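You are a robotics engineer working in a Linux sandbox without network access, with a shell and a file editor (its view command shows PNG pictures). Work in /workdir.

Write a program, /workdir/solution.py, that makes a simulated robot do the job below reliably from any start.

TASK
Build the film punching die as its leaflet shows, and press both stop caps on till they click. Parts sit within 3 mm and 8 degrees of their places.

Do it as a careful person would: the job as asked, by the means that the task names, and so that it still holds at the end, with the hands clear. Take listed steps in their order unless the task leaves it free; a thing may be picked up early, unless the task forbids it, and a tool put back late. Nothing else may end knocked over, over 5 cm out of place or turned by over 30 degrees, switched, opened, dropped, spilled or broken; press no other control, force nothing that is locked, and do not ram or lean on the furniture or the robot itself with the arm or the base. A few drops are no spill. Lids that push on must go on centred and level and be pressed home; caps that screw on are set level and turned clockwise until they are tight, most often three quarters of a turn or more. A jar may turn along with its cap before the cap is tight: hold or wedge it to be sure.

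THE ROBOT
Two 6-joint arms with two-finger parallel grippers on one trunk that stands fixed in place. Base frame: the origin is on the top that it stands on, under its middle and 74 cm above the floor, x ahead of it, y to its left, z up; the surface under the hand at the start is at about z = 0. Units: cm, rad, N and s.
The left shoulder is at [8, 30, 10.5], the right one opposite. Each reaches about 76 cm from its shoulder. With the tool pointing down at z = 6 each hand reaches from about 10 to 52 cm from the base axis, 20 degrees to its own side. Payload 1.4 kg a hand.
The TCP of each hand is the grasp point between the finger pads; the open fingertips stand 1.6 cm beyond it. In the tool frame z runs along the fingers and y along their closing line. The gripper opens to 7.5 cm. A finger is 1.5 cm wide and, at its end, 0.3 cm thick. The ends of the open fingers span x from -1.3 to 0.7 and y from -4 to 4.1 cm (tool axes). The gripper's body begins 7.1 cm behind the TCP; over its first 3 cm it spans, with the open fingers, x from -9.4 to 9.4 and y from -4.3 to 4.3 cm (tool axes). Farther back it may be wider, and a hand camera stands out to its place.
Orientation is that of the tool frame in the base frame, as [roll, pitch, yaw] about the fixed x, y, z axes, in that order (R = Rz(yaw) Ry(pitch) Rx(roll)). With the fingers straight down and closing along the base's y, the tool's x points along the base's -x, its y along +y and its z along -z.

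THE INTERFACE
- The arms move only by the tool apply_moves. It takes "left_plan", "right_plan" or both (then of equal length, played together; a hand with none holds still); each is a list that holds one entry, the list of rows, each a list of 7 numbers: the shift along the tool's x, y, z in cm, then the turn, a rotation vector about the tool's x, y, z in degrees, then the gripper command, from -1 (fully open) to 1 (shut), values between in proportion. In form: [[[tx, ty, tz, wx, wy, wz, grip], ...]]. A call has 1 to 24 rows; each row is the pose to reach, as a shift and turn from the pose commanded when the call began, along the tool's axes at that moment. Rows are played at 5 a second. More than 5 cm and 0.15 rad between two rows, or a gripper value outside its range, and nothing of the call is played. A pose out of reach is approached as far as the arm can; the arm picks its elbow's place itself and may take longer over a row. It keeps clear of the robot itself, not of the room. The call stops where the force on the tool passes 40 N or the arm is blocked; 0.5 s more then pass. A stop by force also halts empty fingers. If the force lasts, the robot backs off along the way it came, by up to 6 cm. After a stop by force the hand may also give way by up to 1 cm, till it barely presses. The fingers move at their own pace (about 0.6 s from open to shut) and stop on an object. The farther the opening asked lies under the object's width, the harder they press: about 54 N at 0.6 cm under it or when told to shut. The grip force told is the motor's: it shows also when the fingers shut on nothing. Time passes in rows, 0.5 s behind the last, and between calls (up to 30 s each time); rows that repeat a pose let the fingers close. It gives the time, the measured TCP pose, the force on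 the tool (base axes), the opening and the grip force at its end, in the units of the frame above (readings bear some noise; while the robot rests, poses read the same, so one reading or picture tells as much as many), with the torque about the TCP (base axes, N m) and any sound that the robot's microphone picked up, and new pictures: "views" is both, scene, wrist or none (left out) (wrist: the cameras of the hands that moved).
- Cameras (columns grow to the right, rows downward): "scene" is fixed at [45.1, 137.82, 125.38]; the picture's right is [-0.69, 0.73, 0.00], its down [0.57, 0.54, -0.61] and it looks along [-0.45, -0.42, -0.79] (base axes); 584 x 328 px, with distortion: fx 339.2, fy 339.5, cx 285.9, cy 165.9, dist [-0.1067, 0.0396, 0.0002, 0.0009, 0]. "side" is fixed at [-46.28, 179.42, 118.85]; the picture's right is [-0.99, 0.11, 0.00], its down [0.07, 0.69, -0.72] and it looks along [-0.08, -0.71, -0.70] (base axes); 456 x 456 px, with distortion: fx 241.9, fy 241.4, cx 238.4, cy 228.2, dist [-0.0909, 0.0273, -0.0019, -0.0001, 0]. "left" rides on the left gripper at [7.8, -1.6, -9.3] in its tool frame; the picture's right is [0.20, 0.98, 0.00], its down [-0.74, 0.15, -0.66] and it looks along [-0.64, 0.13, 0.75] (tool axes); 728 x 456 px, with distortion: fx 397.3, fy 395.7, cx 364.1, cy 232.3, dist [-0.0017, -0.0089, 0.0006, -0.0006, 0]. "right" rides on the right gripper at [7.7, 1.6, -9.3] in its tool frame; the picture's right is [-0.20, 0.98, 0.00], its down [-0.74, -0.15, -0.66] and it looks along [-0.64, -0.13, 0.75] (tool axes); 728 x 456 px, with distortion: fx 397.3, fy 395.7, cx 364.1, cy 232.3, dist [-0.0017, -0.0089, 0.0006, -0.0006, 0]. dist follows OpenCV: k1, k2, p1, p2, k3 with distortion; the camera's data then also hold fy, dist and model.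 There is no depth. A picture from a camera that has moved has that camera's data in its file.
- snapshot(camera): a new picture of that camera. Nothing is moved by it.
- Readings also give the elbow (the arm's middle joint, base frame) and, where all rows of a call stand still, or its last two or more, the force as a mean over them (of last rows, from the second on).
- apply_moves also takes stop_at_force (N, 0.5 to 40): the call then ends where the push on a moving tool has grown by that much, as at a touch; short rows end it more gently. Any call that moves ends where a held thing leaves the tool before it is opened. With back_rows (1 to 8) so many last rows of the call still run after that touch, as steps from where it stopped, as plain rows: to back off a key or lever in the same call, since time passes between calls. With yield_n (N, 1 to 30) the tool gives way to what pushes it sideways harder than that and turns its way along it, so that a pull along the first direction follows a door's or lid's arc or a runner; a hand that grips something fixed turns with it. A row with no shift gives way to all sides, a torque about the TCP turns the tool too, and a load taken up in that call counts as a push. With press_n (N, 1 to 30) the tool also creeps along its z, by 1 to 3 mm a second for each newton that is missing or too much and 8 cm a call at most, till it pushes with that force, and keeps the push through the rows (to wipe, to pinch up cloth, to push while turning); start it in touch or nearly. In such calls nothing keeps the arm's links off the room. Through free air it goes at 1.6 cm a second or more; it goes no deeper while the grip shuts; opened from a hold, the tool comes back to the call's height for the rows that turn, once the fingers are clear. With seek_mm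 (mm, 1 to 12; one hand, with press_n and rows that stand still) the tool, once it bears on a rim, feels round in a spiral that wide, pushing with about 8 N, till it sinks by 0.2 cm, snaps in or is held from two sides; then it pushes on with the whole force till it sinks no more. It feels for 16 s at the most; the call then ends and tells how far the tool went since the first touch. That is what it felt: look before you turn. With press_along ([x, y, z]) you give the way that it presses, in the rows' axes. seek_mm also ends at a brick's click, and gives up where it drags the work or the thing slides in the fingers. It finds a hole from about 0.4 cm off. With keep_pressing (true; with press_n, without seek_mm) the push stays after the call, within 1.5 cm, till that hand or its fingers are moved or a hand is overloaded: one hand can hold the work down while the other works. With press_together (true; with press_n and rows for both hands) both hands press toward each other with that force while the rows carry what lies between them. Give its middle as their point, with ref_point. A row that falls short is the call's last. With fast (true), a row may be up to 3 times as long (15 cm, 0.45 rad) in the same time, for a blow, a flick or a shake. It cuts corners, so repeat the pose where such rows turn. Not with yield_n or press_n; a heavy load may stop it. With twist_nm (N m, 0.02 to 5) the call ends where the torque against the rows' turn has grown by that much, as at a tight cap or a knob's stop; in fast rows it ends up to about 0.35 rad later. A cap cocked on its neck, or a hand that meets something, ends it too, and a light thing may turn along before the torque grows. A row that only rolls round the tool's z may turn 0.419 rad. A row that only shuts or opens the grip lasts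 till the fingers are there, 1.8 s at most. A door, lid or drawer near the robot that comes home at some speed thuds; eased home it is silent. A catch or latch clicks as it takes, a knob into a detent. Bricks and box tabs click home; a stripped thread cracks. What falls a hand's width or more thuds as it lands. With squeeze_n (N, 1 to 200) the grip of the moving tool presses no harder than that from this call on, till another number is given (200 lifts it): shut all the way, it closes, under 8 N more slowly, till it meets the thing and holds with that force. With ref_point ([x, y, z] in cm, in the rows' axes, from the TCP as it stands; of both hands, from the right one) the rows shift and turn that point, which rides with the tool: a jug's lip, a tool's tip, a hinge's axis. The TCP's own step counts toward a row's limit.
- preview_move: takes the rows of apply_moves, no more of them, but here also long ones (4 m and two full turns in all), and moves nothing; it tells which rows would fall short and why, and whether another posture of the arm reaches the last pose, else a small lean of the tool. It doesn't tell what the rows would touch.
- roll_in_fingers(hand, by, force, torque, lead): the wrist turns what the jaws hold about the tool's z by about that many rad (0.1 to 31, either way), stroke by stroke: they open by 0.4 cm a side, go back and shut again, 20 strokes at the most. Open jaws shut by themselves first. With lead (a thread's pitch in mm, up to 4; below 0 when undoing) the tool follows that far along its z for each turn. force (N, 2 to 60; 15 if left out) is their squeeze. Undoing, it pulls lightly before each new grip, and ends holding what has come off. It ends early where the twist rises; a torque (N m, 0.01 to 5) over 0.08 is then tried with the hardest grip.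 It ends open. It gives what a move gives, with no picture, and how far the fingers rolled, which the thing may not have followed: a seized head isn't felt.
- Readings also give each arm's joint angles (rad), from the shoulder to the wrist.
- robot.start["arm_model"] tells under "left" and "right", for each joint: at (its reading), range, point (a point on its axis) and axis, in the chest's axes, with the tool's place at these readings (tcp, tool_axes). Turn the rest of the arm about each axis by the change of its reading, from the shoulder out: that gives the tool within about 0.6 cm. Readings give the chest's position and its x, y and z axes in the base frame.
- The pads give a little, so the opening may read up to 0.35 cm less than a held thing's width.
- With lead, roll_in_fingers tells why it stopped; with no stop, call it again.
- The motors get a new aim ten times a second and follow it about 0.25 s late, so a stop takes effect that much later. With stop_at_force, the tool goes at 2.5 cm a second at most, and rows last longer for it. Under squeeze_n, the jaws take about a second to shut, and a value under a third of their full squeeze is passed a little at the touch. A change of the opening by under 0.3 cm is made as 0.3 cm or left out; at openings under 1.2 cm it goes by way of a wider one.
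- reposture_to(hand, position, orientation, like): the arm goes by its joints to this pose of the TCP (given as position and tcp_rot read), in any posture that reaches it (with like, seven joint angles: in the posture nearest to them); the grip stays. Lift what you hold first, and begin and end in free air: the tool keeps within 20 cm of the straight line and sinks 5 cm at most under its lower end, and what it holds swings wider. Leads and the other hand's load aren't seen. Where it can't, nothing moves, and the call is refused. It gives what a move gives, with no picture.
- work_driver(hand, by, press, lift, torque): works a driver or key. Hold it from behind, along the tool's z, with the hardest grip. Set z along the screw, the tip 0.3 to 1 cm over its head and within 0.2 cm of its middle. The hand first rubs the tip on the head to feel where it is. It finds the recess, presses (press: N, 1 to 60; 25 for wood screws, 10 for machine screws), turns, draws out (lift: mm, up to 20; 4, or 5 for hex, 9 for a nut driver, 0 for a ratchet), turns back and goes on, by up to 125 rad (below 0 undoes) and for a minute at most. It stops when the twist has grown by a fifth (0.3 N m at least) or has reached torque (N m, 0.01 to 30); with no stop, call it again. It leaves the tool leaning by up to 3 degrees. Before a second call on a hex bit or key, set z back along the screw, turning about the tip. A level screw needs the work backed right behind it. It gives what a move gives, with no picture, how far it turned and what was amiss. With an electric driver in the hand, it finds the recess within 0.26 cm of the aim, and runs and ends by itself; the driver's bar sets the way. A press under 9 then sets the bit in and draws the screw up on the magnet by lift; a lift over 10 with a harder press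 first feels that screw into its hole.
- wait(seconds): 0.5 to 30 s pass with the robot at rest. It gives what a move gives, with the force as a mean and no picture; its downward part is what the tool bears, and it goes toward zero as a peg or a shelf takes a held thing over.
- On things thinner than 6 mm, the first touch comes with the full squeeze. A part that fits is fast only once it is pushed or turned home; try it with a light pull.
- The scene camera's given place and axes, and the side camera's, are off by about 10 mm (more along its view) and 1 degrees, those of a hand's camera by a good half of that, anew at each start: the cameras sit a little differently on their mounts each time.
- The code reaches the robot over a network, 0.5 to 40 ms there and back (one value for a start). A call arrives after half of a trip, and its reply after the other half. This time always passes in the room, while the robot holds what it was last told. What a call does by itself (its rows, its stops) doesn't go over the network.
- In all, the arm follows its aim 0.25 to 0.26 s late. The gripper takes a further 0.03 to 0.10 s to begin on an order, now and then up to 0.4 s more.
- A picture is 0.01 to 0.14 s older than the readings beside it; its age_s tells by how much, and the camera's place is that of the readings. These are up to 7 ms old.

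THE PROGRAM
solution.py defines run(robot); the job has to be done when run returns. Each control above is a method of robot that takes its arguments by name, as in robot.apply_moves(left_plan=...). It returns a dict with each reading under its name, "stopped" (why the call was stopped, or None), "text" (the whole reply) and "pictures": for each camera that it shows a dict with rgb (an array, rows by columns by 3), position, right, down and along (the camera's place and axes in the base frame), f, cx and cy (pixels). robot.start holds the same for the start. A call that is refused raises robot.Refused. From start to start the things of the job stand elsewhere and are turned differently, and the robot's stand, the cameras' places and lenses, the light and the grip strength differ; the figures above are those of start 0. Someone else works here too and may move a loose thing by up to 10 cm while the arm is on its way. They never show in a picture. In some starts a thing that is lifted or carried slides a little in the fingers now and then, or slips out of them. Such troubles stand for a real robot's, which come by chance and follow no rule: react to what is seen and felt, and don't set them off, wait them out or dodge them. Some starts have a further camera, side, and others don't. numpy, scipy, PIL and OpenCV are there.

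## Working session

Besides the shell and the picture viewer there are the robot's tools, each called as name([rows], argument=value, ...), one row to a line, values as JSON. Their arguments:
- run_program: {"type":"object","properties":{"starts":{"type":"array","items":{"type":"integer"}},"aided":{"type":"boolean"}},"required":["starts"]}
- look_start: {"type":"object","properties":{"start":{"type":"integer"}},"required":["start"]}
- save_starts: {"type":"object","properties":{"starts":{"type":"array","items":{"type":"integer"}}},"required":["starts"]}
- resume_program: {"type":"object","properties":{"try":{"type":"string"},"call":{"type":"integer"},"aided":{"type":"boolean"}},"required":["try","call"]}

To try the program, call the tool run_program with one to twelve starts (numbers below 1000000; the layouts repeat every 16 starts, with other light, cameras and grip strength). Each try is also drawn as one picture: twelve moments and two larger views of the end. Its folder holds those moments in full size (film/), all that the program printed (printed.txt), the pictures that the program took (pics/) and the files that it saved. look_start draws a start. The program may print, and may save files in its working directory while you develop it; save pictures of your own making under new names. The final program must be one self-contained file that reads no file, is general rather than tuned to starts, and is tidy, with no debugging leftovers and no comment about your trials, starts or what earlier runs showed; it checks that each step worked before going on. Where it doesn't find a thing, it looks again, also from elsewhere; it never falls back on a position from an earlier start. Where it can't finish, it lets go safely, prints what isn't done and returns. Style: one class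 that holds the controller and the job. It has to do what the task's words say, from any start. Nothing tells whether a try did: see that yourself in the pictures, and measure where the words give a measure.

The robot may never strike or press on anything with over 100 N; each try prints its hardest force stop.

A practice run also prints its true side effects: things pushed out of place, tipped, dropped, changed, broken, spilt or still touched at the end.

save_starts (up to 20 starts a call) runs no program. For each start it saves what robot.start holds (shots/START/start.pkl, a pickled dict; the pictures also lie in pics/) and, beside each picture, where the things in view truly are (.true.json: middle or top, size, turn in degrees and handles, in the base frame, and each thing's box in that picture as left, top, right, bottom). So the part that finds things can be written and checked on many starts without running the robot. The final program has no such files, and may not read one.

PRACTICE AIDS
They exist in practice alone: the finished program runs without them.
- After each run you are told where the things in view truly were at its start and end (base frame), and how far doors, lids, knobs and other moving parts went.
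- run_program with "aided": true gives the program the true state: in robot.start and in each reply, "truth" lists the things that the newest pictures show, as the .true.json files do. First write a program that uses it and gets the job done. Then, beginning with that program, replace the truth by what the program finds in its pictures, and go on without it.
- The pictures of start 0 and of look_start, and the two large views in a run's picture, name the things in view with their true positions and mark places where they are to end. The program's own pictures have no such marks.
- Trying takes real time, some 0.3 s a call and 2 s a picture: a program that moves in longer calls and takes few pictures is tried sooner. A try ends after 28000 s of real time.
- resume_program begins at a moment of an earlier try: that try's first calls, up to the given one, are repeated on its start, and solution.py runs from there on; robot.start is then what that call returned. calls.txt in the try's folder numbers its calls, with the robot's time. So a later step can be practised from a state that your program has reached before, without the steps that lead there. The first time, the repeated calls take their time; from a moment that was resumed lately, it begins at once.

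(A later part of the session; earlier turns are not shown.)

```bash
cd /workdir && cat src/d_arm.py src/d_grasps.py src/e_control.py
```

```text
# ---------------------------------------------------------------- arm model

JOINTS = [0, 1, 3, 4, 5, 6]
# An arm's errors: each joint's offset, its sag for each N m, and a twist of the hand on its flange.
USUAL_ERRORS = np.r_[np.zeros(6), np.array([0, 0.15, 0.15, 0.8, 0.8, 0]) * DEG, np.zeros(6)]
ERROR_SPREAD = np.r_[np.full(6, 2.5 * DEG), np.array([0.01, 0.15, 0.15, 0.5, 0.5, 0.01]) * DEG, np.full(3, 0.3), np.full(3, 0.3 * DEG)]
JOINT_PLAY = np.array([0.1, 0.1, 0.1, 0.15, 0.15, 0.15]) * DEG


def new_arm(start, hand):
    model, chest = start["arm_model"][hand], np.array(start["chest position"])
    axes = unit(np.array(model["axis"])[JOINTS])
    low, high = np.array(model["range"])[JOINTS].T
    tool = frame(Rotation.from_matrix(np.array(model["tool_axes"]).T).as_matrix(), np.array(model["tcp"]) + chest)
    return Bag(zero=np.array(model["at"])[JOINTS], low=low, high=high, axes=axes, points=np.array(model["point"])[JOINTS] + chest,
               crosses=np.cross(np.eye(3), axes[:, None]), tool=tool, errors=USUAL_ERRORS.copy())


def forward(arm, joints):
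    """Tool pose, joint axes and points on them, for one set of joint angles or for many."""
    joints = np.asarray(joints, float)
    turn = np.broadcast_to(np.eye(3), joints.shape[:-1] + (3, 3))
    place, axes, points = np.zeros(joints.shape[:-1] + (3,)), [], []
    for k in range(6):
        axes.append(turn @ arm.axes[k])
        points.append(turn @ arm.points[k] + place)
        angle = (joints[..., k] - arm.zero[k])[..., None, None]
        turn = turn @ (np.eye(3) + np.sin(angle) * arm.crosses[k] + (1 - np.cos(angle)) * arm.crosses[k] @ arm.crosses[k])
        place = points[-1] - turn @ arm.points[k]
    pose = np.zeros(joints.shape[:-1] + (4, 4))
    pose[..., :3, :3], pose[..., :3, 3], pose[..., 3, 3] = turn, place, 1
    return pose @ arm.tool, np.stack(axes, -2), np.stack(points, -2)


def inverse(arm, goal, joints=None, low=None, high=None):
    """Joint angles for one tool pose or for many, and how far each stays off (cm)."""
    low, high = (arm.low, arm.high) if low is None else (low, high)
    if joints is None:
        heading = np.arctan2(goal[..., 1, 3] - arm.points[0, 1], goal[..., 0, 3] - arm.points[0, 0])
        roll = (heading - np.arctan2(goal[..., 1, 1], goal[..., 0, 1]) + np.pi / 2 + np.pi) % (2 * np.pi) - np.pi
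        joints = np.zeros(heading.shape + (6,)) + (0, 0.5, 1.6, 1.0, 1.57, 0)
        joints[..., 0], joints[..., 5] = heading * arm.axes[0, 2], np.clip(-roll * np.sign(arm.axes[5, 2]), -2, 2)
    joints = np.zeros(goal.shape[:-2] + (6,)) + joints
    for _ in range(25):
        pose, axes, points = forward(arm, joints)
        turn = turn_of(goal[..., :3, :3] @ np.swapaxes(pose[..., :3, :3], -1, -2))
        miss = np.concatenate([goal[..., :3, 3] - pose[..., :3, 3], 20 * turn], -1)
        if norm(miss).max() < 1e-3:
            break
        slopes = np.concatenate([np.cross(axes, pose[..., None, :3, 3] - points), 20 * axes], -1)
        step = np.linalg.solve(slopes @ np.swapaxes(slopes, -1, -2) + np.eye(6), slopes @ miss[..., None])[..., 0]
        joints = np.clip(joints + step / np.maximum(1, np.abs(step).max(-1, keepdims=True) / 0.4), low, high)
    return joints, norm(miss)


def gravity(arm, joints):
    """About the torques (N m) that the arm's own weight puts on its joints."""
    pose, axes, points = forward(arm, joints)
    middles = (points[..., 1:5, :] + points[..., 2:, :]) / 2
    centres = np.concatenate([middles, (pose @ (-3.0, 0, -10, 1))[..., None, :3]], -2)
    weights = np.triu(np.ones((6, 6)))[:, 1:] * (14.7, 9.8, 4.4, 3.9, 7.8)
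    levers = weights @ centres - weights.sum(1)[:, None] * points
    return (np.cross(levers, -UP) * axes).sum(-1) / 100


def true_tool(arm, joints, errors=None, torques=None):
    """Where the tool is when the joints read so."""
    errors = arm.errors if errors is None else errors
    torques = gravity(arm, joints) if torques is None else torques
    return forward(arm, joints + errors[:6] + errors[6:12] * torques)[0] @ untwist(errors[12:])


def joints_for(arm, goal, joints=None):
    """What the joints must read for the tool to be at one pose or many, and how far it stays off."""
    bias = arm.errors[:6] + arm.errors[6:12] * gravity(arm, arm.zero if joints is None else joints)
    goal = goal @ inv(untwist(arm.errors[12:]))
    true, miss = inverse(arm, goal, None if joints is None else joints + bias, arm.low + bias - 0.02, arm.high + bias + 0.02)
    joints = true - arm.errors[:6] - arm.errors[6:12] * gravity(arm, true - bias)
    return joints, miss + 30 * np.maximum(0, np.maximum(arm.low - joints, joints - arm.high).max(-1))


def play_about(arm, joints, origin):
    """Covariance of the twist about origin that the joints' play causes."""
    _, axes, points = forward(arm, joints)
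    effect = np.c_[np.cross(axes, origin[:3, 3] - points) @ origin[:3, :3], axes @ origin[:3, :3]] * JOINT_PLAY[:, None]
    return effect.T @ effect + np.diag(np.square([0.02] * 3 + [0.03 * DEG] * 3))


def new_sighting(arm, view, camera, mark, pose, info):
    """A mark's pose as one picture shows it, with its weights."""
    cover = np.linalg.inv(info + np.diag(1 / np.square([3, 3, 3, 0.3, 0.3, 0.3]))) + play_about(arm, view.joints, pose)
    return Bag(hand=view.hand, joints=view.joints, torques=gravity(arm, view.joints), mark=mark, seen=inv(camera) @ pose,
               weights=np.linalg.inv(np.linalg.cholesky(cover)), miss=0.0)


def calibrate(arms, sightings):
    """Fits the arms' errors and the places of the marks (things that lie flat) to all sightings."""
    marks = list({id(s.mark): s.mark for s in sightings}.values())
    index = {id(mark): k for k, mark in enumerate(marks)}
    size = len(USUAL_ERRORS)
    groups = []
    for k, hand in enumerate(HANDS):
        own = [s for s in sightings if s.hand == hand]
        if own:
            groups.append(Bag(arm=arms[hand], own=own, span=slice(k * size, (k + 1) * size), marks=[index[id(s.mark)] for s in own],
                              **{name: np.array([getattr(s, name) for s in own]) for name in ("joints", "torques", "seen", "weights")}))

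    def misses(x):
        poses = np.array([flat(*place) for place in x[2 * size:].reshape(-1, 3)])
        seen = [true_tool(g.arm, g.joints, x[g.span], g.torques) @ g.arm.mount @ g.seen for g in groups]
        return np.vstack([(g.weights @ twist(inv(pose) @ poses[g.marks])[..., None])[..., 0] for g, pose in zip(groups, seen)])

    x = np.concatenate([arms[hand].errors for hand in HANDS] + [(*mark.pose[:2, 3], yaw_of(mark.pose)) for mark in marks])
    usual = np.r_[USUAL_ERRORS, USUAL_ERRORS, x[2 * size:]]
    prior = np.diag(1 / np.square(np.r_[ERROR_SPREAD, ERROR_SPREAD, np.full(3 * len(marks), 30.0)]))
    for _ in range(12):
        miss = misses(x)
        slopes = np.stack([(misses(x + 1e-5 * way) - miss).ravel() / 1e-5 for way in np.eye(len(x))], 1)
        scale = max(4.0, 1.5 * np.median(norm(miss)))
        weight = np.repeat(1 / (1 + np.square(norm(miss) / scale)), 6)
        normal = slopes.T @ (slopes * weight[:, None]) + prior
        step = np.linalg.solve(normal, prior @ (usual - x) - slopes.T @ (weight * miss.ravel()))
        x = x + step
        if step @ normal @ step < 0.5:
            break
    for sighting, miss in zip([s for g in groups for s in g.own], norm(misses(x))):
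        sighting.miss = miss
    for g in groups:
        g.arm.errors = x[g.span]
    for mark, place in zip(marks, x[2 * size:].reshape(-1, 3)):
        mark.pose = flat(*place)


# ---------------------------------------------------------------- grasps and seats

DOWN = frame((0, np.pi, 0))
OVER_PARTS = 4.7
PITCHES = (0.0, 0.17, -0.17, 0.35, -0.35, 0.55, -0.55)


def grasps_of(name, height, squeeze, push):
    """All ways to take a standing part from above, with the fingertips at a height over its foot."""
    kind = KINDS[name]
    size = np.ptp(kind.outline, axis=0)
    long = size[0] > 7
    yaws = np.arange(0, 360, 180 if long else 90 if kind.turns else 15) * DEG
    ways = np.array([(yaw, pitch, slide) for yaw in yaws for pitch in PITCHES for slide in ((0, -2.5, 2.5) if long else (0,))])
    poses = np.array([flat(0, 0, yaw, height + 0.75 * abs(np.sin(pitch))) @ shift(slide - 0.6 * np.tan(pitch))
                      @ frame((0, -pitch, 0)) @ DOWN @ shift(z=-TOUCH) for yaw, pitch, slide in ways])
    apart = (ways[:, None, 0] - ways[:, 0]) * kind.turns / (2 * np.pi)
    alike = (np.abs(ways[:, None, 1:] - ways[:, 1:]).max(-1) < 1e-6) & (np.abs(apart - np.rint(apart)) < 1e-6)
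    return Bag(poses=poses, widths=np.where(np.abs(np.sin(ways[:, 0])) > 0.9, *size), costs=3 * np.abs(ways[:, 1]) + 0.4 * np.abs(ways[:, 2]),
               alike=alike, height=height, squeeze=squeeze, push=push)


# For each part: the height of the fingertips over its foot, the squeeze, and the push that takes it home.
GRASPS = {name: grasps_of(name, *how) for name, *how in (
    ("dowel", RACK_TOP + 0.25, 200, 30), ("die plate", 0.15, 200, 12), ("guide plate", 0.15, 200, 12),
    ("pilot punch", SHANK + 0.35, 200, 12), ("square punch", SHANK + 0.35, 200, 12), ("window punch", SHANK + 0.35, 200, 12),
    ("spring", 1.8, 20, 8), ("top plate", 0.15, 200, 8), ("cap", 0.3, 25, 30))}
PLATE_SEAT = flat(0, 0, -np.pi / 2)
# The leaflet's steps: the part, its seat in the base's frame, and how far over the seat it meets its guide.
STEPS = (
    ("dowel", flat(0, DOWEL_Y, 0, 0.8), 1.4),
    ("dowel", flat(0, -DOWEL_Y, 0, 0.8), 1.4),
    ("die plate", PLATE_SEAT @ shift(z=BASE_TOP), 2.6),
    ("guide plate", PLATE_SEAT @ shift(z=BASE_TOP + 1.0), 1.6),
    ("pilot punch", PLATE_SEAT @ shift(*PILOT_AT, 4.0 - SHANK), SHANK),
    ("square punch", PLATE_SEAT @ shift(*SQUARE_AT, 4.0 - SHANK), SHANK),
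    ("window punch", PLATE_SEAT @ shift(*WINDOW_AT, 4.0 - SHANK), SHANK),
    ("spring", flat(0, PILLAR_Y, 0, BASE_TOP), PILLAR_TOP - BASE_TOP),
    ("spring", flat(0, -PILLAR_Y, 0, BASE_TOP), PILLAR_TOP - BASE_TOP),
    ("top plate", PLATE_SEAT @ shift(z=6.0), PILLAR_TOP - 6.0),
    ("cap", flat(0, PILLAR_Y, 0, 7.3), PILLAR_TOP - 7.3),
    ("cap", flat(0, -PILLAR_Y, 0, 7.3), PILLAR_TOP - 7.3),
)


# ---------------------------------------------------------------- the controller and the job

HOME = np.array([0.0, -0.3, 1.62, 1.44, 1.57, 0.0])
TRAVEL = np.array([-0.1, 1.7, 1.44, 1.57])
# Views from above: the side that the camera looks to, and the arm's heading (inward is positive).
SWEEP = ((1, -0.2), (1, 0.4), (1, 0.85), (-1, 1.15), (-1, 0.6), (-1, 0.0))
OUTER_SWEEP = ((-1, -0.6), (-1, -1.2), (1, -1.5), (1, -0.85))
MARKS = ("base", "rack", "die plate", "guide plate", "top plate")
LOOSE = ("top plate", "guide plate", "die plate", "window punch", "spring", "spring", "cap", "cap", "square punch", "pilot punch")
GOOD_FIT, FAIR_FIT = 0.75, 0.55
ATTEMPTS, SEARCHES, TAPS = 8, 3, 12
REGRASP_COST = 4.0


def overhead(side, heading):
    return HOME + (heading, 0, 0, 0, -0.43 * side, 1.9 * side)


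def grip_for(opening):
    return float(np.clip(1 - opening / 3.75, -1, 1))


def caught(off):
    """About how likely a guide's lead-in is to catch a part that comes down so far off its middle."""
    return np.exp(-0.5 * np.square(norm(off[..., :2]) / 0.1))


def nearest_alike(name, pose, to):
    """Of the poses in which a thing looks the same, the one turned most like another."""
    turned = yaw_of(inv(pose) @ to)
    step = 2 * np.pi / KINDS[name].turns if KINDS[name].turns else 1e-9
    return pose @ flat(0, 0, np.rint(turned / step) * step)


class Setback(Exception):
    """Something went amiss that a new attempt may mend."""


class DieBuilder:
    def __init__(self, robot):
        self.robot = robot
        self.arms = {hand: new_arm(robot.start, hand) for hand in HANDS}
        self.things, self.sightings, self.heard, self.base = [], [], "", None
        self.random, self.whim = np.random.default_rng(0), 0.0
        self.read(robot.start)
        for hand, arm in self.arms.items():
            arm.hand, arm.aim, arm.grip, arm.held, arm.bench, arm.stations = hand, arm.joints, -1.0, None, None, []
            arm.view = new_view(robot.start["pictures"][hand])
            arm.mount = inv(forward(arm, arm.joints)[0]) @ arm.view.given

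    # ------------------------------------------------------------ moving

    def read(self, reply):
        self.reply = reply
        self.heard += reply.get("text", "")
        for hand, arm in self.arms.items():
            if hand + "_position" in reply:
                pose = frame(Rotation.from_euler("xyz", reply[hand + "_tcp_rot"]).as_matrix(), reply[hand + "_position"])
                arm.joints = inverse(arm, pose, np.array(reply[hand + "_joint angles"])[JOINTS], arm.low - 0.1, arm.high + 0.1)[0]
                arm.opening, arm.force = reply[hand + "_gripper_width"], np.array(reply[hand + "_ft_force"])

    @staticmethod
    def rows(arm, start, path):
        steps = twist(inv(forward(arm, start)[0]) @ forward(arm, np.array(path))[0])
        return [[[*map(float, step[:3]), *map(float, step[3:] / DEG), arm.grip] for step in steps]]

    def play(self, arm, path, **options):
        """Plays a list of joint angles, one a row. True if the arm was not stopped on the way."""
        for first in range(0, len(path), 24):
            part = path[first:first + 24]
            self.read(self.robot.apply_moves(**{arm.hand + "_plan": self.rows(arm, arm.aim, part)}, views="none", **options))
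            stopped = self.reply["stopped"] or "out of reach" in self.reply["text"]
            arm.aim = arm.joints if stopped else part[-1]
            if arm.held and arm.opening < arm.width - 0.4:
                thing, arm.held = arm.held, None
                thing.state, thing.pose = "lost", self.tool(arm) @ arm.hold
                raise Setback(f"the {thing.name} slipped out of the fingers")
            if stopped:
                return False
        return True

    @staticmethod
    def swing(arm, start, end, pace=1.0):
        """Rows that turn the joints evenly from start to end, easing in and out."""
        poses = forward(arm, np.linspace(start, end, 21))[0]
        steps = twist(inv(poses[:-1]) @ poses[1:])
        count = int(20 * 1.3 * max(norm(steps[:, :3]).max() / 4.8, norm(steps[:, 3:]).max() / 0.145) / pace) + 1
        speed = np.minimum(1, np.minimum(np.arange(count) + 1, count - np.arange(count)) / (1 + min(3, count // 4)))
        return [start + (end - start) * part for part in np.cumsum(speed) / speed.sum()]

    @staticmethod
    def line(arm, start, end, step=1.5):
        """Rows that take the tool straight from start to end."""
        first, last = forward(arm, np.array([start, end]))[0]
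        whole = twist(inv(first) @ last)
        parts = np.linspace(0, 1, int(max(norm(whole[:3]) / step, norm(whole[3:]) / 0.08)) + 2)[1:]
        poses = np.array([first @ untwist(whole * part) for part in parts])
        return list(inverse(arm, poses, start + np.outer(parts, end - start), arm.low - 0.1, arm.high + 0.1)[0])

    def open_to(self, arm, opening, **options):
        arm.grip = grip_for(opening)
        self.play(arm, [arm.aim] * 4, **options)

    def tool(self, arm):
        return true_tool(arm, arm.joints)

    def move(self, arm, tool, step=1.0, **options):
        """Moves straight to a tool pose, allowing for how far the arm now rests from its aim."""
        aim = np.clip(arm.aim + joints_for(arm, tool, arm.joints)[0] - arm.joints, arm.low + 0.005, arm.high - 0.005)
        return self.play(arm, self.line(arm, arm.aim, aim, step) + [aim], **options)

    def settle(self, arm, tool, within=0.08, tries=3):
        """Moves warily to a tool pose and corrects till the readings agree with it."""
        for _ in range(tries):
            self.move(arm, tool, 0.5, stop_at_force=15)
            off = twist(inv(self.tool(arm)) @ tool)
            if norm(off[:3]) < within and norm(off[3:]) < within / 8:
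                break

    def press(self, arm, tool, force):
        """Pushes down to a tool pose, and beyond if it can, with a force. The joints' friction may pass for a
        touch, so it pushes again till the hand gets no further. True if it was stopped."""
        deep = shift(z=-1 - force / 5) @ tool
        for _ in range(5):
            before = self.tool(arm)[2, 3]
            if self.move(arm, deep, max(0.2, (before - deep[2, 3]) / 21), stop_at_force=force):
                return False
            if before - self.tool(arm)[2, 3] < 0.12:
                break
        return True

    def lift(self, arm, rise):
        """Takes any pressure off and rises straight up."""
        tool = shift(z=rise) @ self.tool(arm)
        aim = np.clip(joints_for(arm, shift(z=0.4) @ tool, arm.joints)[0], arm.low + 0.005, arm.high - 0.005)
        if self.play(arm, [arm.joints] + self.line(arm, arm.joints, aim, 0.6) + [aim]) and self.tool(arm)[2, 3] < tool[2, 3] - 0.2:
            self.move(arm, tool, 0.6)

    def make_way(self, arm):
        for other in self.arms.values():
            if other is not arm and abs(other.aim[0]) > 0.05:
                self.play(other, self.swing(other, other.aim, HOME))

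    def come_down(self, arm, tool, rise):
        """From the travel posture to a rise over a tool pose."""
        self.make_way(arm)
        travel, overhead, _, _ = self.way_down(arm, tool, rise)
        if not (self.play(arm, self.swing(arm, arm.aim, travel) + self.swing(arm, travel, overhead, 0.7) + [overhead])
                and self.move(arm, shift(z=rise) @ tool)):
            raise Setback("the arm was stopped on its way")

    def go_up(self, arm, rise=0.0):
        """Straight up by a rise, and on to the travel posture."""
        if self.tool(arm)[2, 3] > 22:
            return
        travel, overhead, _, _ = self.way_down(arm, self.tool(arm), rise)
        if rise:
            self.lift(arm, rise)
        self.play(arm, self.line(arm, arm.aim, overhead) + self.swing(arm, overhead, travel, 0.7))

    # ------------------------------------------------------------ looking

    def look(self, arm):
        """A picture of the resting hand's camera, with the place that the calibration gives it."""
        view = new_view(self.robot.snapshot(camera=arm.hand)["pictures"][arm.hand])
        view.hand, view.joints, view.opening, view.labels = arm.hand, arm.joints, arm.opening, None
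        view.riders = [(hand_shape(arm.opening + 0.5, 0), np.eye(4)), (arm.held.kind.shape, arm.hold)] if arm.held else [(hand_shape(arm.opening), np.eye(4))]
        self.settle_view(view)
        return view

    def settle_view(self, view):
        view.tool = true_tool(self.arms[view.hand], view.joints)
        view.camera = view.tool @ self.arms[view.hand].mount

    def labelled(self, view):
        if view.labels is None:
            arm = self.arms[view.hand]
            view.labels = colour_labels(view, arm.bench, [(shape, inv(arm.mount) @ pose) for shape, pose in view.riders])
        return view, view.camera

    def sight(self, view, movers, without=()):
        """What fit takes: these shapes in a view, with the hand and the other things in front of them."""
        blockers = [(shape, view.tool @ pose) for shape, pose in view.riders]
        blockers += [(t.kind.shape, t.pose) for t in self.things if t.state not in ("held", "lost") and all(t is not other for other in without)
                     and min(norm(t.pose[:2, 3] - pose[:2, 3]) for _, pose in movers) < 22]
        return view, view.camera, movers, blockers

    def fit_thing(self, view, name, pose, spread, without=()):
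        found = fit([self.sight(view, [(KINDS[name].shape, pose)], without)], pose, np.array(spread))
        found.pose = found.move @ pose
        return found

    def named(self, name, state=None):
        return [t for t in self.things if t.name == name and state in (None, t.state)]

    def add_thing(self, name, pose, state="loose"):
        self.things.append(Bag(name=name, kind=KINDS[name], pose=pose, state=state, mark=Bag(pose=pose), on=None, set_down=False))
        return self.things[-1]

    def note_sighting(self, view, thing, found):
        self.sightings.append(new_sighting(self.arms[view.hand], view, view.camera, thing.mark, found.pose, found.info))

    def recalibrate(self):
        """Fits the arms and marks anew; what sits on the base or the rack goes along with it."""
        calibrate(self.arms, self.sightings)
        for thing in self.things:
            if thing.name in MARKS and thing.state in ("fixed", "loose") and thing.mark:
                for rider in self.things:
                    if rider.on is thing:
                        rider.pose = thing.mark.pose @ inv(thing.pose) @ rider.pose
                thing.pose = thing.mark.pose

    # ------------------------------------------------------------ the survey

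    def sweep(self, arm, stations, wink=True):
        """Pictures from above; to wink is to open and shut the fingers in turn."""
        views = []
        for k, station in enumerate(stations):
            self.make_way(arm)
            arm.grip, goal = -1.0 if wink and k % 2 == 0 else 1.0, overhead(*station)
            if self.play(arm, self.swing(arm, arm.aim, goal) + [goal] * 2):
                views.append(self.look(arm))
                arm.stations += [station] * wink
        return views

    def find_mount(self, arm, views):
        """Finds where the camera sits on the hand from the outline of the fingers, open and shut."""
        mount = inv(forward(arm, views[0].joints)[0]) @ views[0].given
        sights = []
        for group in ([v for v in views if v.opening > 5], [v for v in views if v.opening < 5]):
            mean = Bag(lens=group[0].lens, rgb=np.mean([v.rgb for v in group], 0))
            sights.append((mean, mount, [(finger_outline(np.mean([v.opening for v in group])), np.eye(4))], []))
        best = max((fit(sights, mount, np.array([0.7] * 3 + [0.6 * DEG] * 3), seed) for seed in range(3)), key=lambda found: found.share)
        arm.mount, arm.bench = inv(best.move) @ mount, bench_colour(views)

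    def spot_marks(self, views):
        """Seeks the large things in each view by itself, as long as the arms are not calibrated."""
        for view in views:
            self.settle_view(view)
            grid = new_grid((0, view.camera[1, 3] - 36), (54, view.camera[1, 3] + 36), 0.4)
            for name in MARKS:
                kind = KINDS[name]
                chart = colour_map([self.labelled(view)], kind.colour, grid, kind.top)
                fits = [self.fit_thing(view, name, flat(x, y, yaw + flip), (0.5, 0.5, 1.2, 0.06, 0.06, 0.04), self.things)
                        for _, x, y, yaw in find_outline(chart, grid, kind.outline, kind.turns, 2, 1.1) for flip in (0, np.pi)[:3 - kind.turns]]
                found = max(fits, key=lambda f: f.share * (f.count > 90), default=None)
                if found and found.share > GOOD_FIT + 0.03 and found.count > 90:
                    known = self.named(name)
                    pose = nearest_alike(name, found.pose, known[0].pose if known else np.eye(4))
                    thing = known[0] if known else self.add_thing(name, flat(*pose[:2, 3], yaw_of(pose)), "fixed" if name in MARKS[:2] else "loose")
                    self.note_sighting(view, thing, self.fit_thing(view, name, pose, (0.05, 0.05, 0.1, 0.005, 0.005, 0.005), self.things))

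    def measure_marks(self, view, slack=1.0):
        """Notes where a view shows the large things whose places are known."""
        for thing in self.things:
            if thing.name in MARKS and thing.state in ("fixed", "loose") and thing.mark and norm(thing.pose[:2, 3] - view.camera[:2, 3]) < 45:
                found = self.fit_thing(view, thing.name, thing.pose, slack * np.array([0.3, 0.3, 0.3, 0.012, 0.012, 0.012]), [thing])
                if found.share > GOOD_FIT and found.count > 70:
                    self.note_sighting(view, thing, found)

    def bench_beyond(self, arm, station, views):
        """Whether the views show bench under and beyond the place of the hand at a station."""
        place = forward(arm, overhead(*station))[0][:2, 3]
        place = place + 7 * unit(place - arm.points[0, :2])
        return colour_map([self.labelled(v) for v in views], "bench", new_grid(place - 6, place + 6, 0.5), 0).mean() > 0

    def survey(self):
        """Looks over the bench with both hands and calibrates them on what they see."""
        views = []
        for arm in self.arms.values():
            self.play(arm, self.swing(arm, arm.aim, HOME))
        for arm in self.arms.values():
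            own = self.sweep(arm, SWEEP)
            if arm.bench is None:
                self.find_mount(arm, own)
            self.spot_marks(own)
            if any(np.sign(arm.points[0, 1]) * base.pose[1, 3] > 15 for base in self.named("base")):
                for station in OUTER_SWEEP:
                    if not self.bench_beyond(arm, station, own):
                        break
                    own += self.sweep(arm, [station])
                self.spot_marks(own[len(SWEEP):])
            self.play(arm, self.swing(arm, arm.aim, HOME))
            views += own
        if self.sightings:
            self.recalibrate()
            self.sightings = []
            for view in views:
                self.settle_view(view)
                self.measure_marks(view, 1.5)
            self.recalibrate()
        for view in views:
            self.settle_view(view)
        return views

    # ------------------------------------------------------------ finding the parts

    def candidates(self, name, views):
        """Places where the views show such a part standing free on the bench: (merit, pose)."""
        kind, sights, spotted, out = KINDS[name], [self.labelled(view) for view in views], [], []
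        for view, camera in sights:
            grid = new_grid((0, camera[1, 3] - 33), (62, camera[1, 3] + 33), 0.3 if name in MARKS else 0.15)
            chart = colour_map([(view, camera)], kind.colour, grid, kind.top)
            spotted += [Bag(view=view, score=score, pose=flat(*place)) for score, *place in find_outline(chart, grid, kind.outline, kind.turns, 6)]
        while spotted:
            best = max(spotted, key=lambda spot: spot.score)
            near = [norm(spot.pose[:2, 3] - best.pose[:2, 3]) < 1.5 for spot in spotted]
            group, spotted = ([spot for spot, close in zip(spotted, near) if close == side] for side in (True, False))
            top = carry(best.pose, [(0, 0, kind.top)])
            watchers = sum(in_sight(view, camera, top, self.sight(view, [(kind.shape, best.pose)])[3])[0]
                           and abs(top[0, 1] - camera[1, 3]) < 31 for view, camera in sights)
            support = sum(spot.score for spot in group) / max(watchers, len(group))
            grid = new_grid(top[0, :2] - 14, top[0, :2] + 14, 0.4)
            around = carry(best.pose, np.c_[kind.outline + 1.5 * unit(kind.outline), np.zeros(len(kind.outline))])[None, :, :2]
            if support < 0.6 or sample(colour_map(sights, "bench", grid, 0.5), (around - grid.low) / grid.cell).mean() < -0.3:
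                continue
            for flip in (0, np.pi)[:1 + (kind.turns == 1)]:
                like = best.pose @ flat(0, 0, flip)
                starts = [spot.pose @ flat(0, 0, np.pi * (kind.turns == 1 and (inv(like) @ spot.pose)[0, 0] < 0)) for spot in group]
                fits = [self.fit_thing(spot.view, name, start, (0.2, 0.2, 0.3, 0.004, 0.004, 0.08 if kind.turns else 1e-3))
                        for spot, start in zip(group, starts)]
                weights = [1e-6 + found.count * found.share ** 4 for found in fits]
                clearest = fits[np.argmax(weights)].pose
                place = np.average([found.pose[:2, 3] for found in fits], 0, weights)
                share = np.average([found.share for found in fits], weights=[1 + found.count for found in fits])
                out.append((support / 2 + share, flat(*place, yaw_of(clearest))))
        return out
```

```bash
cd /workdir && cat src/f_plan.py src/g_job.py
```

```text
    def find_parts(self, views):
        """Adds the loose parts that the views show and that are not known yet."""
        def known(name):
            return len(self.named(name)) - len(self.named(name, "lost"))

        wanted = [name for name in dict.fromkeys(LOOSE) if known(name) < LOOSE.count(name)]
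        offers = [(merit + 0.3 * (name in MARKS), name, pose) for name in wanted for merit, pose in self.candidates(name, views)]
        for merit, name, pose in sorted(offers, key=lambda offer: -offer[0]):
            free = self.clearance(pose[None, :3, 3] + 0.3 * UP, None) > 0.4
            if merit > 1.2 + 0.5 * (name in MARKS) and free and known(name) < LOOSE.count(name):
                self.add_thing(name, pose)

    def map_clutter(self, views):
        """Heights that the things which are not of this job may have: no higher than the lowest
        point through which bench is seen, and no steeper than a leaflet on its stand."""
        grid = new_grid((-10, -90), (80, 90), 0.5)
        sights = [self.labelled(view) for view in views]

        def bench_through(z):
            seen = sum(from_above(view, camera, (view.labels == 1).astype(np.float32), grid, z) for view, camera in sights)
            return cv2.morphologyEx((seen > 0.8).astype(np.uint8), cv2.MORPH_OPEN, np.ones((2, 2)))

        free = bench_through(0)
        for thing in self.things:
            corners = carry(thing.pose, np.c_[thing.kind.outline + 2.5 * unit(thing.kind.outline), np.zeros(len(thing.kind.outline))])
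            cv2.fillConvexPoly(free, np.rint((corners[:, :2] - grid.low) / grid.cell).astype(np.int32), 1)
        free = cv2.morphologyEx(free, cv2.MORPH_CLOSE, np.ones((4, 4)))
        inland = grid.cell * cv2.distanceTransform(1 - free, cv2.DIST_L2, 5)
        grid.heights = np.where(free, -9, np.minimum(1.5 + 2 * inland, 27)).astype(np.float32)
        for z in (9, 7, 5, 3):
            grid.heights[(bench_through(z) > 0) & (grid.heights > z)] = z
        self.clutter = grid

    # ------------------------------------------------------------ planning

    def over_clutter(self, points):
        cells = np.clip(np.rint((points[..., :2] - self.clutter.low) / self.clutter.cell).astype(int), 0, np.array(self.clutter.size) - 1)
        return points[..., 2] - self.clutter.heights[cells[..., 1], cells[..., 0]]

    def clearance(self, points, without):
        """The least gap between each set of points and the known things."""
        gaps, middle = np.full(points.shape[:-1], 3.0), points.reshape(-1, 3).mean(0)
        for thing in self.things:
            if thing is not without and thing.state not in ("held", "lost") and norm(thing.pose[:2, 3] - middle[:2]) < 28:
                low = points[..., 2] < carry(thing.pose, thing.kind.shape.corners)[:, 2].max() + 0.75
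                gaps[low] = np.minimum(gaps[low], gap_to(thing.kind.shape, thing.pose, points[low]))
        return gaps.min(-1)

    def rate(self, arm, thing, pose, rise, slack, spot):
        """For each grasp of a part at a pose, the joint angles and a cost: low where the arm is at ease there and
        a rise higher, the fingers have room to open by the slack, and the camera sees the spot."""
        grasps = GRASPS[thing.name]
        tools = pose @ grasps.poses
        joints, miss = joints_for(arm, np.array([tools, shift(z=rise) @ tools]))
        margin = np.minimum(joints - arm.low, arm.high - joints).min((0, 2))
        reach = norm(tools[:, :2, 3] - arm.points[0, :2])
        costs = np.where((miss.max(0) < 0.05) & (margin > 0.04), grasps.costs + 0.1 / np.maximum(margin, 0.04) + np.square(reach / 35), np.inf)
        chosen = np.flatnonzero(costs < np.inf)
        if len(chosen):
            hands = {width: hand_points(min(width + 2 * slack, 7.5)) for width in set(grasps.widths)}
            points = np.array([carry(tools[k], hands[grasps.widths[k]]) for k in chosen])
            gap = self.clearance(points, thing)
            costs[chosen] += np.where(gap > 0.12, 0.6 / np.maximum(gap, 0.12), np.inf) + 0.7 * np.maximum(0, 2 - self.over_clutter(points).min(-1))
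            tall = [t for t in self.things if t is not thing and t.state in ("fixed", "seated") and norm(t.pose[:2, 3] - spot[:2]) < 16]
            ring = spot + np.c_[circle(0, 0, 0.5, 6), np.full(6, 0.1)]
            for k in chosen[costs[chosen] < np.inf] if tall else ():
                eye = (tools[k] @ arm.mount)[:3, 3] + UP * rise / 2
                costs[k] += 2 * np.any([hidden(t.kind.shape, t.pose, eye, ring) for t in tall], 0).mean()
        costs += self.whim * self.random.random(len(costs))
        return Bag(arm=arm, tools=tools, costs=costs, rise=rise, tried=set(), spot=None)

    def rate_pick(self, arm, thing, pose):
        """The fingers first feel for what the part stands on, so they need room down there."""
        floor = RACK_TOP if thing.on else 0.0
        lowest = shift(z=floor + 0.15 - GRASPS[thing.name].height) @ pose
        return self.rate(arm, thing, lowest, OVER_PARTS - floor, 0.7, pose[:3, 3] + UP * 0.7 * thing.kind.top)

    def rate_place(self, arm, thing, pose, rise):
        return self.rate(arm, thing, pose, rise + 0.8, 0.35, pose[:3, 3] + UP * (rise if thing.name not in MARKS else 9))

    def rate_spot(self, arm, thing, spot, more=0.0):
        rated = self.rate_place(arm, thing, spot, OVER_PARTS - 0.8)
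        rated.costs, rated.spot = rated.costs + more, spot
        return rated

    @staticmethod
    def way_down(arm, tool, rise):
        """Joint angles from the travel posture down to a tool pose: travel, overhead, a rise over it, there."""
        there = joints_for(arm, tool)[0]
        near = joints_for(arm, shift(z=rise) @ tool, there)[0]
        axis = np.cross(UP, unit(tool[:3, 3] - arm.points[0]))
        place = np.r_[tool[:2, 3], max(15.0, tool[2, 3] + rise + 1.5)]
        joints, miss = joints_for(arm, np.array([frame(frame(-lean * unit(axis))[:3, :3] @ tool[:3, :3], place) for lean in np.arange(0, 0.9, 0.05)]), near)
        overhead = joints[np.argmin(np.maximum(miss, 0.05) + 30 * np.maximum(0, np.maximum(arm.low - joints, joints - arm.high).max(-1) + 0.03))]
        travel = np.r_[min(overhead[0], 1.05), TRAVEL, np.clip(overhead[5], -1.9, 1.9)]
        return [travel, np.clip(overhead, arm.low + 0.03, arm.high - 0.03), near, there]

    def passable(self, rated, k):
        """Whether the arm gets to a grasp, and a little round it, without meeting itself."""
        if k not in rated.tried:
            arm, tool = rated.arm, rated.tools[k]
            stops = [arm.aim] + self.way_down(arm, tool, rated.rise)
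            path = [joints for a, b, count in zip(stops, stops[1:], (7, 7, 3, 2)) for joints in np.linspace(a, b, count + 1)[1:]]
            path += list(joints_for(arm, np.array([shift(x, y, -0.1) @ tool for x, y in circle(0, 0, 0.5, 4)]), stops[-1])[0])
            if "short" in self.robot.preview_move(**{arm.hand + "_plan": self.rows(arm, arm.aim, path)})["text"]:
                rated.costs[k] = np.inf
            rated.tried.add(k)
        return rated.costs[k] < np.inf

    def best_pair(self, thing, pairs, limit=np.inf, checked=True):
        """Of rated picks and places, the cheapest two that one grasp joins."""
        while pairs:
            totals = np.array([np.where(GRASPS[thing.name].alike, pick.costs[:, None] + place.costs, np.inf) for pick, place in pairs])
            which, i, j = np.unravel_index(totals.argmin(), totals.shape)
            pick, place = pairs[which]
            if not totals.min() < limit:
                break
            if not checked or self.passable(pick, i) and self.passable(place, j):
                return Bag(arm=pick.arm, cost=totals.min(), grasp=i, pick=pick, place=place, regrasp=j)
        return None

    def free_spots(self, thing, count=6):
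        """Poses in which a part can be set down on the bench, with room round it."""
        base = self.base.pose
        rim = np.array([(x, y, 0.3) for x, y in thing.kind.outline + 1.0 * unit(thing.kind.outline)])
        rim = np.vstack([np.linspace(a, b, 1 + int(norm(b - a)), endpoint=False) for a, b in zip(rim, np.roll(rim, 1, 0))] + [[(0, 0, 0.3)]])
        yaws = np.arange(0, 2 * np.pi / thing.kind.turns, np.pi / 6) if thing.kind.turns else [0.0]
        offers = []
        for x in np.arange(14, 47, 2.0):
            for y in base[1, 3] + np.arange(-36, 31, 2.0):
                poses = np.array([flat(x, y, yaw) for yaw in yaws])
                points = np.array([carry(pose, rim) for pose in poses])
                gaps = np.where(self.over_clutter(points).min(-1) > 0, self.clearance(points, thing), -1)
                hands = {min(self.arms.values(), key=lambda arm: norm(arm.points[0, :2] - pose[:2, 3])).hand for pose in (base, thing.pose)}
                strain = max(abs(norm(self.arms[hand].points[0, :2] - (x, y)) - 28) for hand in hands)
                if gaps.max() > 0.5:
                    offers.append((strain / 6 - gaps.mean(), poses[gaps > 0.5]))
        spots = []
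        for _, poses in sorted(offers, key=lambda offer: offer[0]):
            if len(spots) < count and all(norm(poses[0, :2, 3] - other[0, :2, 3]) > 5 for other in spots):
                spots.append(poses)
        return [pose for poses in spots for pose in poses]

    def plan(self, thing, seat, rise):
        """How to bring a part to its seat, or where no grasp does that well, to a spot on the bench from which one does."""
        arms = list(self.arms.values())
        picks, places = [self.rate_pick(arm, thing, thing.pose) for arm in arms], [self.rate_place(arm, thing, seat, rise) for arm in arms]
        direct = self.best_pair(thing, list(zip(picks, places)))
        ideal = min(pick.costs.min() for pick in picks) + min(place.costs.min() for place in places)
        if direct and (direct.cost < ideal + REGRASP_COST or thing.set_down or thing.on):
            return direct
        detours = []
        for spot in self.free_spots(thing):
            onward = self.best_pair(thing, [(self.rate_pick(arm, thing, spot), place) for arm, place in zip(arms, places)], checked=False)
            detours += [(pick, self.rate_spot(pick.arm, thing, spot, onward.cost)) for pick in picks if onward and pick.costs.min() < np.inf]
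        return self.best_pair(thing, detours, direct.cost + REGRASP_COST / 2 if direct else np.inf) or direct

    # ------------------------------------------------------------ following the parts by sight

    def learn(self, arm):
        """A picture that also improves the calibration."""
        view = self.look(arm)
        self.measure_marks(view, 1.7)
        self.recalibrate()
        self.settle_view(view)
        return view

    def sharpen(self, view, thing, spread):
        """Fits a standing thing, or what it stands on, anew to a picture. False if it is not there.
        A small part does not show how far away it is, so it keeps its height."""
        seen = thing.on or thing
        group = [t for t in self.things if t is seen or t.on is seen]
        movers = [t for t in group if t is seen or t.name in MARKS]
        large = seen.name in MARKS
        tilt = 0.04 * spread if large else 0.002
        turn = spread / (2 + norm(seen.kind.outline).max()) if seen.kind.turns else 1e-4
        found = fit([self.sight(view, [(t.kind.shape, t.pose) for t in movers], movers)], seen.pose,
                    np.array([spread, spread, spread if large or spread > 0.1 else 0.02, tilt, tilt, turn]))
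        if found.share < FAIR_FIT:
            return False
        height = seen.pose[2, 3]
        for moved in group:
            moved.pose = found.move @ moved.pose
        if not large:
            self.slide_to(view, seen, height)
        return True

    @staticmethod
    def slide_to(view, thing, height):
        """Shifts a thing along the line of sight to a height."""
        ray = carry(thing.pose, UP * thing.kind.top) - view.camera[:3, 3]
        thing.pose = shift(*ray * (height - thing.pose[2, 3]) / ray[2]) @ thing.pose

    def see_hold(self, view):
        """Fits the held part to a picture, also where it has slid in the fingers."""
        arm = self.arms[view.hand]
        shape, pads = arm.held.kind.shape, UP * (TOUCH - 0.8)
        ray = pads - arm.mount[:3, 3]
        along = frame((0, np.arctan2(ray[0], ray[2]), 0), pads)
        sights = [(view, arm.mount, [(shape, arm.taken)], view.riders[:1])]
        depth = 0.05 if arm.held.name in MARKS else 0.01
        best = near = fit(sights, along, np.array([0.06, 0.05, depth, 0.002, 0.002, 0.002]))
        for slide, swing in ((0.3, 0.04), (0.8, 0.2)):
            if best.share < 0.85:
                found = fit(sights, along, np.array([slide, 0.05, slide / 2, 0.002, swing, 0.002]))
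                best = found if found.share > best.share + 0.12 else best
        if best.share > FAIR_FIT:
            arm.hold = best.move @ arm.taken
            arm.taken = arm.taken if best is near else arm.hold
            view.riders[1] = (shape, arm.hold)

    def offset(self, view, goal, spread=0.1):
        """How far a picture shows the held part from a goal on the base."""
        self.see_hold(view)
        if not self.sharpen(view, self.base, spread):
            self.sharpen(view, self.base, 0.5)
        return twist(inv(self.base.pose @ goal) @ view.tool @ self.arms[view.hand].hold)[:3]

    def height_over_seat(self, arm, thing):
        """How far over its seat a picture shows a part that has been let go; None if it is not in its guide."""
        view = self.look(arm)
        thing.state, thing.on = "placed", None
        self.sharpen(view, self.base, 0.2)
        thing.pose = self.base.pose @ thing.seat
        tilt = 0.02 if thing.name in MARKS else 0.003
        found = self.fit_thing(view, thing.name, thing.pose, (0.03, 0.03, 0.4, tilt, tilt, 0.01), [thing])
        if found.share < FAIR_FIT:
            thing.state = "lost"
            return None
        thing.state, thing.on = "seated", self.base
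        return found.x[2]

    # ------------------------------------------------------------ picking up and setting down

    def pick(self, thing, plan):
        arm, grasps = plan.arm, GRASPS[thing.name]
        grasp, width, floor = grasps.poses[plan.grasp], grasps.widths[plan.grasp], RACK_TOP if thing.on else 0.0

        def tips_at(height):
            return thing.pose @ shift(z=height - grasps.height) @ grasp

        def follow(view, spread):
            if not self.sharpen(view, thing, spread) and not self.sharpen(view, thing, 0.6):
                thing.state = "lost"
                raise Setback(f"the {thing.name} is not where it was seen")
            return view

        arm.grip = grip_for(width + 1.6)
        self.come_down(arm, tips_at(floor + 0.15), plan.pick.rise)
        follow(self.learn(arm), 0.6)
        self.settle(arm, tips_at(thing.kind.top + 0.5), 0.15, 2)
        view = follow(self.look(arm), 0.2)
        self.settle(arm, tips_at(floor + 1.0), 0.15, 2)
        self.press(arm, tips_at(floor), 6)
        error = self.tool(arm)[2, 3] - tips_at(floor)[2, 3]
        if abs(error) > 1.0:
            raise Setback(f"the fingers do not get down beside the {thing.name}")
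        if (thing.on or thing).name not in MARKS:
            self.slide_to(view, thing, thing.pose[2, 3] + error)
            error = 0.0
        self.lift(arm, grasps.height - floor)
        self.settle(arm, tips_at(grasps.height + error))
        follow(self.look(arm), 0.1)
        off = twist(inv(self.tool(arm)) @ thing.pose @ grasp)
        self.open_to(arm, 0, squeeze_n=grasps.squeeze)
        if not -0.45 < arm.opening - width < 0.15:
            self.open_to(arm, width + 1.6)
            thing.state = "lost"
            raise Setback(f"the fingers did not get hold of the {thing.name}")
        # The pads square a part up and centre it; only its place and pitch between them stay as they were.
        arm.hold = arm.taken = frame((0, off[4], 0), (off[0], 0, off[2])) @ inv(grasp)
        arm.held, arm.grasp, arm.width = thing, plan.grasp, arm.opening
        thing.state, thing.on = "held", None
        self.lift(arm, plan.pick.rise)
        self.see_hold(self.look(arm))
        self.go_up(arm)

    def let_go(self, arm):
        thing, arm.held = arm.held, None
        thing.state, thing.pose = "lost", self.tool(arm) @ arm.hold
        self.open_to(arm, GRASPS[thing.name].widths[arm.grasp] + 0.7)
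        return thing

    def held_as(self, plan, pose):
        """The pose that the held part has when it is laid at a pose with the planned grasp."""
        poses = GRASPS[plan.arm.held.name].poses
        return pose @ poses[plan.regrasp] @ inv(poses[plan.grasp])

    def set_down(self, plan):
        """Stands the held part on the bench, at the planned spot."""
        arm, goal = plan.arm, self.held_as(plan, plan.place.spot)
        self.come_down(arm, goal @ inv(arm.hold), OVER_PARTS)
        self.see_hold(self.learn(arm))
        self.settle(arm, shift(z=1.0) @ goal @ inv(arm.hold))
        self.press(arm, goal @ inv(arm.hold), 5)
        thing = self.let_go(arm)
        thing.pose = flat(*thing.pose[:2, 3], yaw_of(thing.pose))
        thing.mark, thing.set_down = Bag(pose=thing.pose), True
        self.lift(arm, OVER_PARTS - GRASPS[thing.name].height)
        if self.sharpen(self.look(arm), thing, 0.4):
            thing.state = "loose"
        self.go_up(arm)

    # ------------------------------------------------------------ seating

    def enter(self, arm, goal, rise):
        """Brings the held part into its guide. Each time that it lands on the rim tells something about
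        the error of the pictures, most of which lies along the line of sight; the next try allows for it."""
        def tool_at(error, height):
            return self.base.pose @ goal @ shift(*error + UP * height) @ inv(arm.hold)

        self.come_down(arm, tool_at(np.zeros(3), 0), rise + 1.2)
        self.offset(self.learn(arm), goal, 0.3)
        ray = unit(carry(inv(arm.hold), arm.mount[:3, 3]))
        errors = self.random.normal(0, 0.06, (800, 3)) + self.random.normal(0, 0.12, (800, 1)) * ray
        errors[:200] *= 2.5
        errors = np.vstack([errors, -errors]) * (0.5 if arm.held.name in MARKS else 1)
        weights, alike = np.ones(len(errors)), caught(errors[:, None] - errors)
        for _ in range(TAPS):
            error = np.average(errors, 0, weights * alike[(alike @ weights).argmax()])
            for height in (0.6, 0.3, 0.3):
                self.settle(arm, tool_at(error, rise + height), 0.05)
                off = self.offset(self.look(arm), goal) - error
                if norm(off[:2]) < 0.08 and off[2] < rise + 0.45:
                    break
            self.press(arm, tool_at(error, rise - 0.3), 10)
            off = self.offset(self.look(arm), goal)
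            if off[2] - error[2] < rise - 0.6:
                if norm((off - error)[:2]) < 0.6:
                    return
                self.lift(arm, rise - off[2])
            below = rise - (off - errors)[:, 2]
            weights *= (1 - 0.8 * caught(off - errors)) * (0.05 + np.exp(-np.square(np.maximum(0, np.abs(below - 0.15) - 0.2) / 0.15)))
            self.lift(arm, 0.4)
        raise Setback(f"the {arm.held.name} does not go in")

    def seat(self, plan, seat, rise):
        arm, thing, grasps = plan.arm, plan.arm.held, GRASPS[plan.arm.held.name]
        goal, self.heard = self.held_as(plan, seat), ""
        self.enter(arm, goal, rise)
        home = self.base.pose @ goal @ inv(arm.hold)
        if self.tool(arm)[2, 3] > home[2, 3] + 1.5:
            self.move(arm, shift(z=0.7) @ home, 0.4, stop_at_force=15)
        self.press(arm, home, grasps.push)
        self.let_go(arm)
        thing.seat = seat
        self.lift(arm, max(thing.kind.top + 0.6 - grasps.height, 1.5))
        height = self.height_over_seat(arm, thing)
        self.go_up(arm, rise)
        if height is None:
            raise Setback(f"the {thing.name} is not on its seat")
        return height

    # ------------------------------------------------------------ the job

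    def take_stock(self):
        views = self.survey()
        if not self.named("base") or not self.named("rack"):
            raise Setback("the die's base or the dowel rack is nowhere to be seen")
        self.base, rack = self.named("base")[0], self.named("rack")[0]
        for x, y in RACK_DOWELS:
            self.add_thing("dowel", rack.pose @ shift(x, y)).on = rack
        self.find_parts(views)
        self.map_clutter(views)

    def search(self, name, effort):
        """Looks for a part: first from the stations that best see where it last was, then from all, shifted anew each time."""
        stations = [(arm, station) for arm in self.arms.values() for station in arm.stations]
        lost = self.named(name, "lost")
        if lost and not effort:
            points = np.c_[np.vstack([circle(*lost[-1].pose[:2, 3], radius) for radius in (3, 8)]), np.ones(32)]

            def worth(pair):
                arm, station = pair
                tool = true_tool(arm, overhead(*station))
                seen = in_sight(arm.view, tool @ arm.mount, points, [(hand_shape(7.5), tool)])
                return (seen / norm(points - (tool @ arm.mount)[:3, 3]) ** 2).sum()

            best = sorted(map(worth, stations))[-4]
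            stations = [pair for pair in stations if worth(pair) >= best]
        views = []
        for arm in self.arms.values():
            headings = [heading for _, heading in arm.stations]
            views += self.sweep(arm, [(side, float(np.clip(heading + (0, 0.25, -0.25)[effort % 3], min(headings), max(headings))))
                                      for owner, (side, heading) in stations if owner is arm], False)
        self.find_parts(views)

    def put_aside(self, arm):
        """Stands the held part on a free spot, to be taken anew."""
        thing = arm.held
        pick = Bag(arm=arm, costs=np.where(np.arange(len(GRASPS[thing.name].poses)) == arm.grasp, 0, np.inf), tried={arm.grasp})
        plan = self.best_pair(thing, [(pick, self.rate_spot(arm, thing, spot)) for spot in self.free_spots(thing)])
        if not plan:
            raise Setback(f"there is no room to set the {thing.name} down")
        self.set_down(plan)

    def install(self, name, seat, rise):
        """Does one step of the leaflet. True once the part is seen on its seat."""
        searches = 0
        for attempt in range(ATTEMPTS):
            try:
                for arm in self.arms.values():
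                    self.go_up(arm, 3.0)
                    if arm.held:
                        self.put_aside(arm)
                while not self.named(name, "loose") and searches < SEARCHES:
                    self.search(name, searches)
                    searches += 1
                if not self.named(name, "loose"):
                    print(f"The {name} is nowhere to be seen.")
                    return False
                place, self.whim = self.base.pose @ seat, 0.5 * attempt
                thing = min(self.named(name, "loose"), key=lambda t: norm(t.pose[:2, 3] - place[:2, 3]))
                plan = self.plan(thing, place, rise)
                if not plan:
                    thing.state = "lost"
                    raise Setback(f"no grasp reaches the {name}")
                self.pick(thing, plan)
                searches = 0
                if plan.place.spot is not None:
                    self.set_down(plan)
                else:
                    self.seat(plan, seat, rise)
                    return True
            except Setback as setback:
                print(f"Trying again: {setback}.")
        return False

    def build(self):
        todo = list(STEPS)
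        try:
            self.take_stock()
            while todo and self.install(*todo[0]):
                todo.pop(0)
        except (Setback, self.robot.Refused) as trouble:
            print(f"Giving up: {trouble}.")
        for arm in self.arms.values():
            self.go_up(arm, 3.0)
            self.play(arm, self.swing(arm, arm.aim, HOME))
        print("Not done: " + ", ".join(name for name, _, _ in todo) if todo else "The die is built and both caps have clicked.")


def run(robot):
    DieBuilder(robot).build()
```

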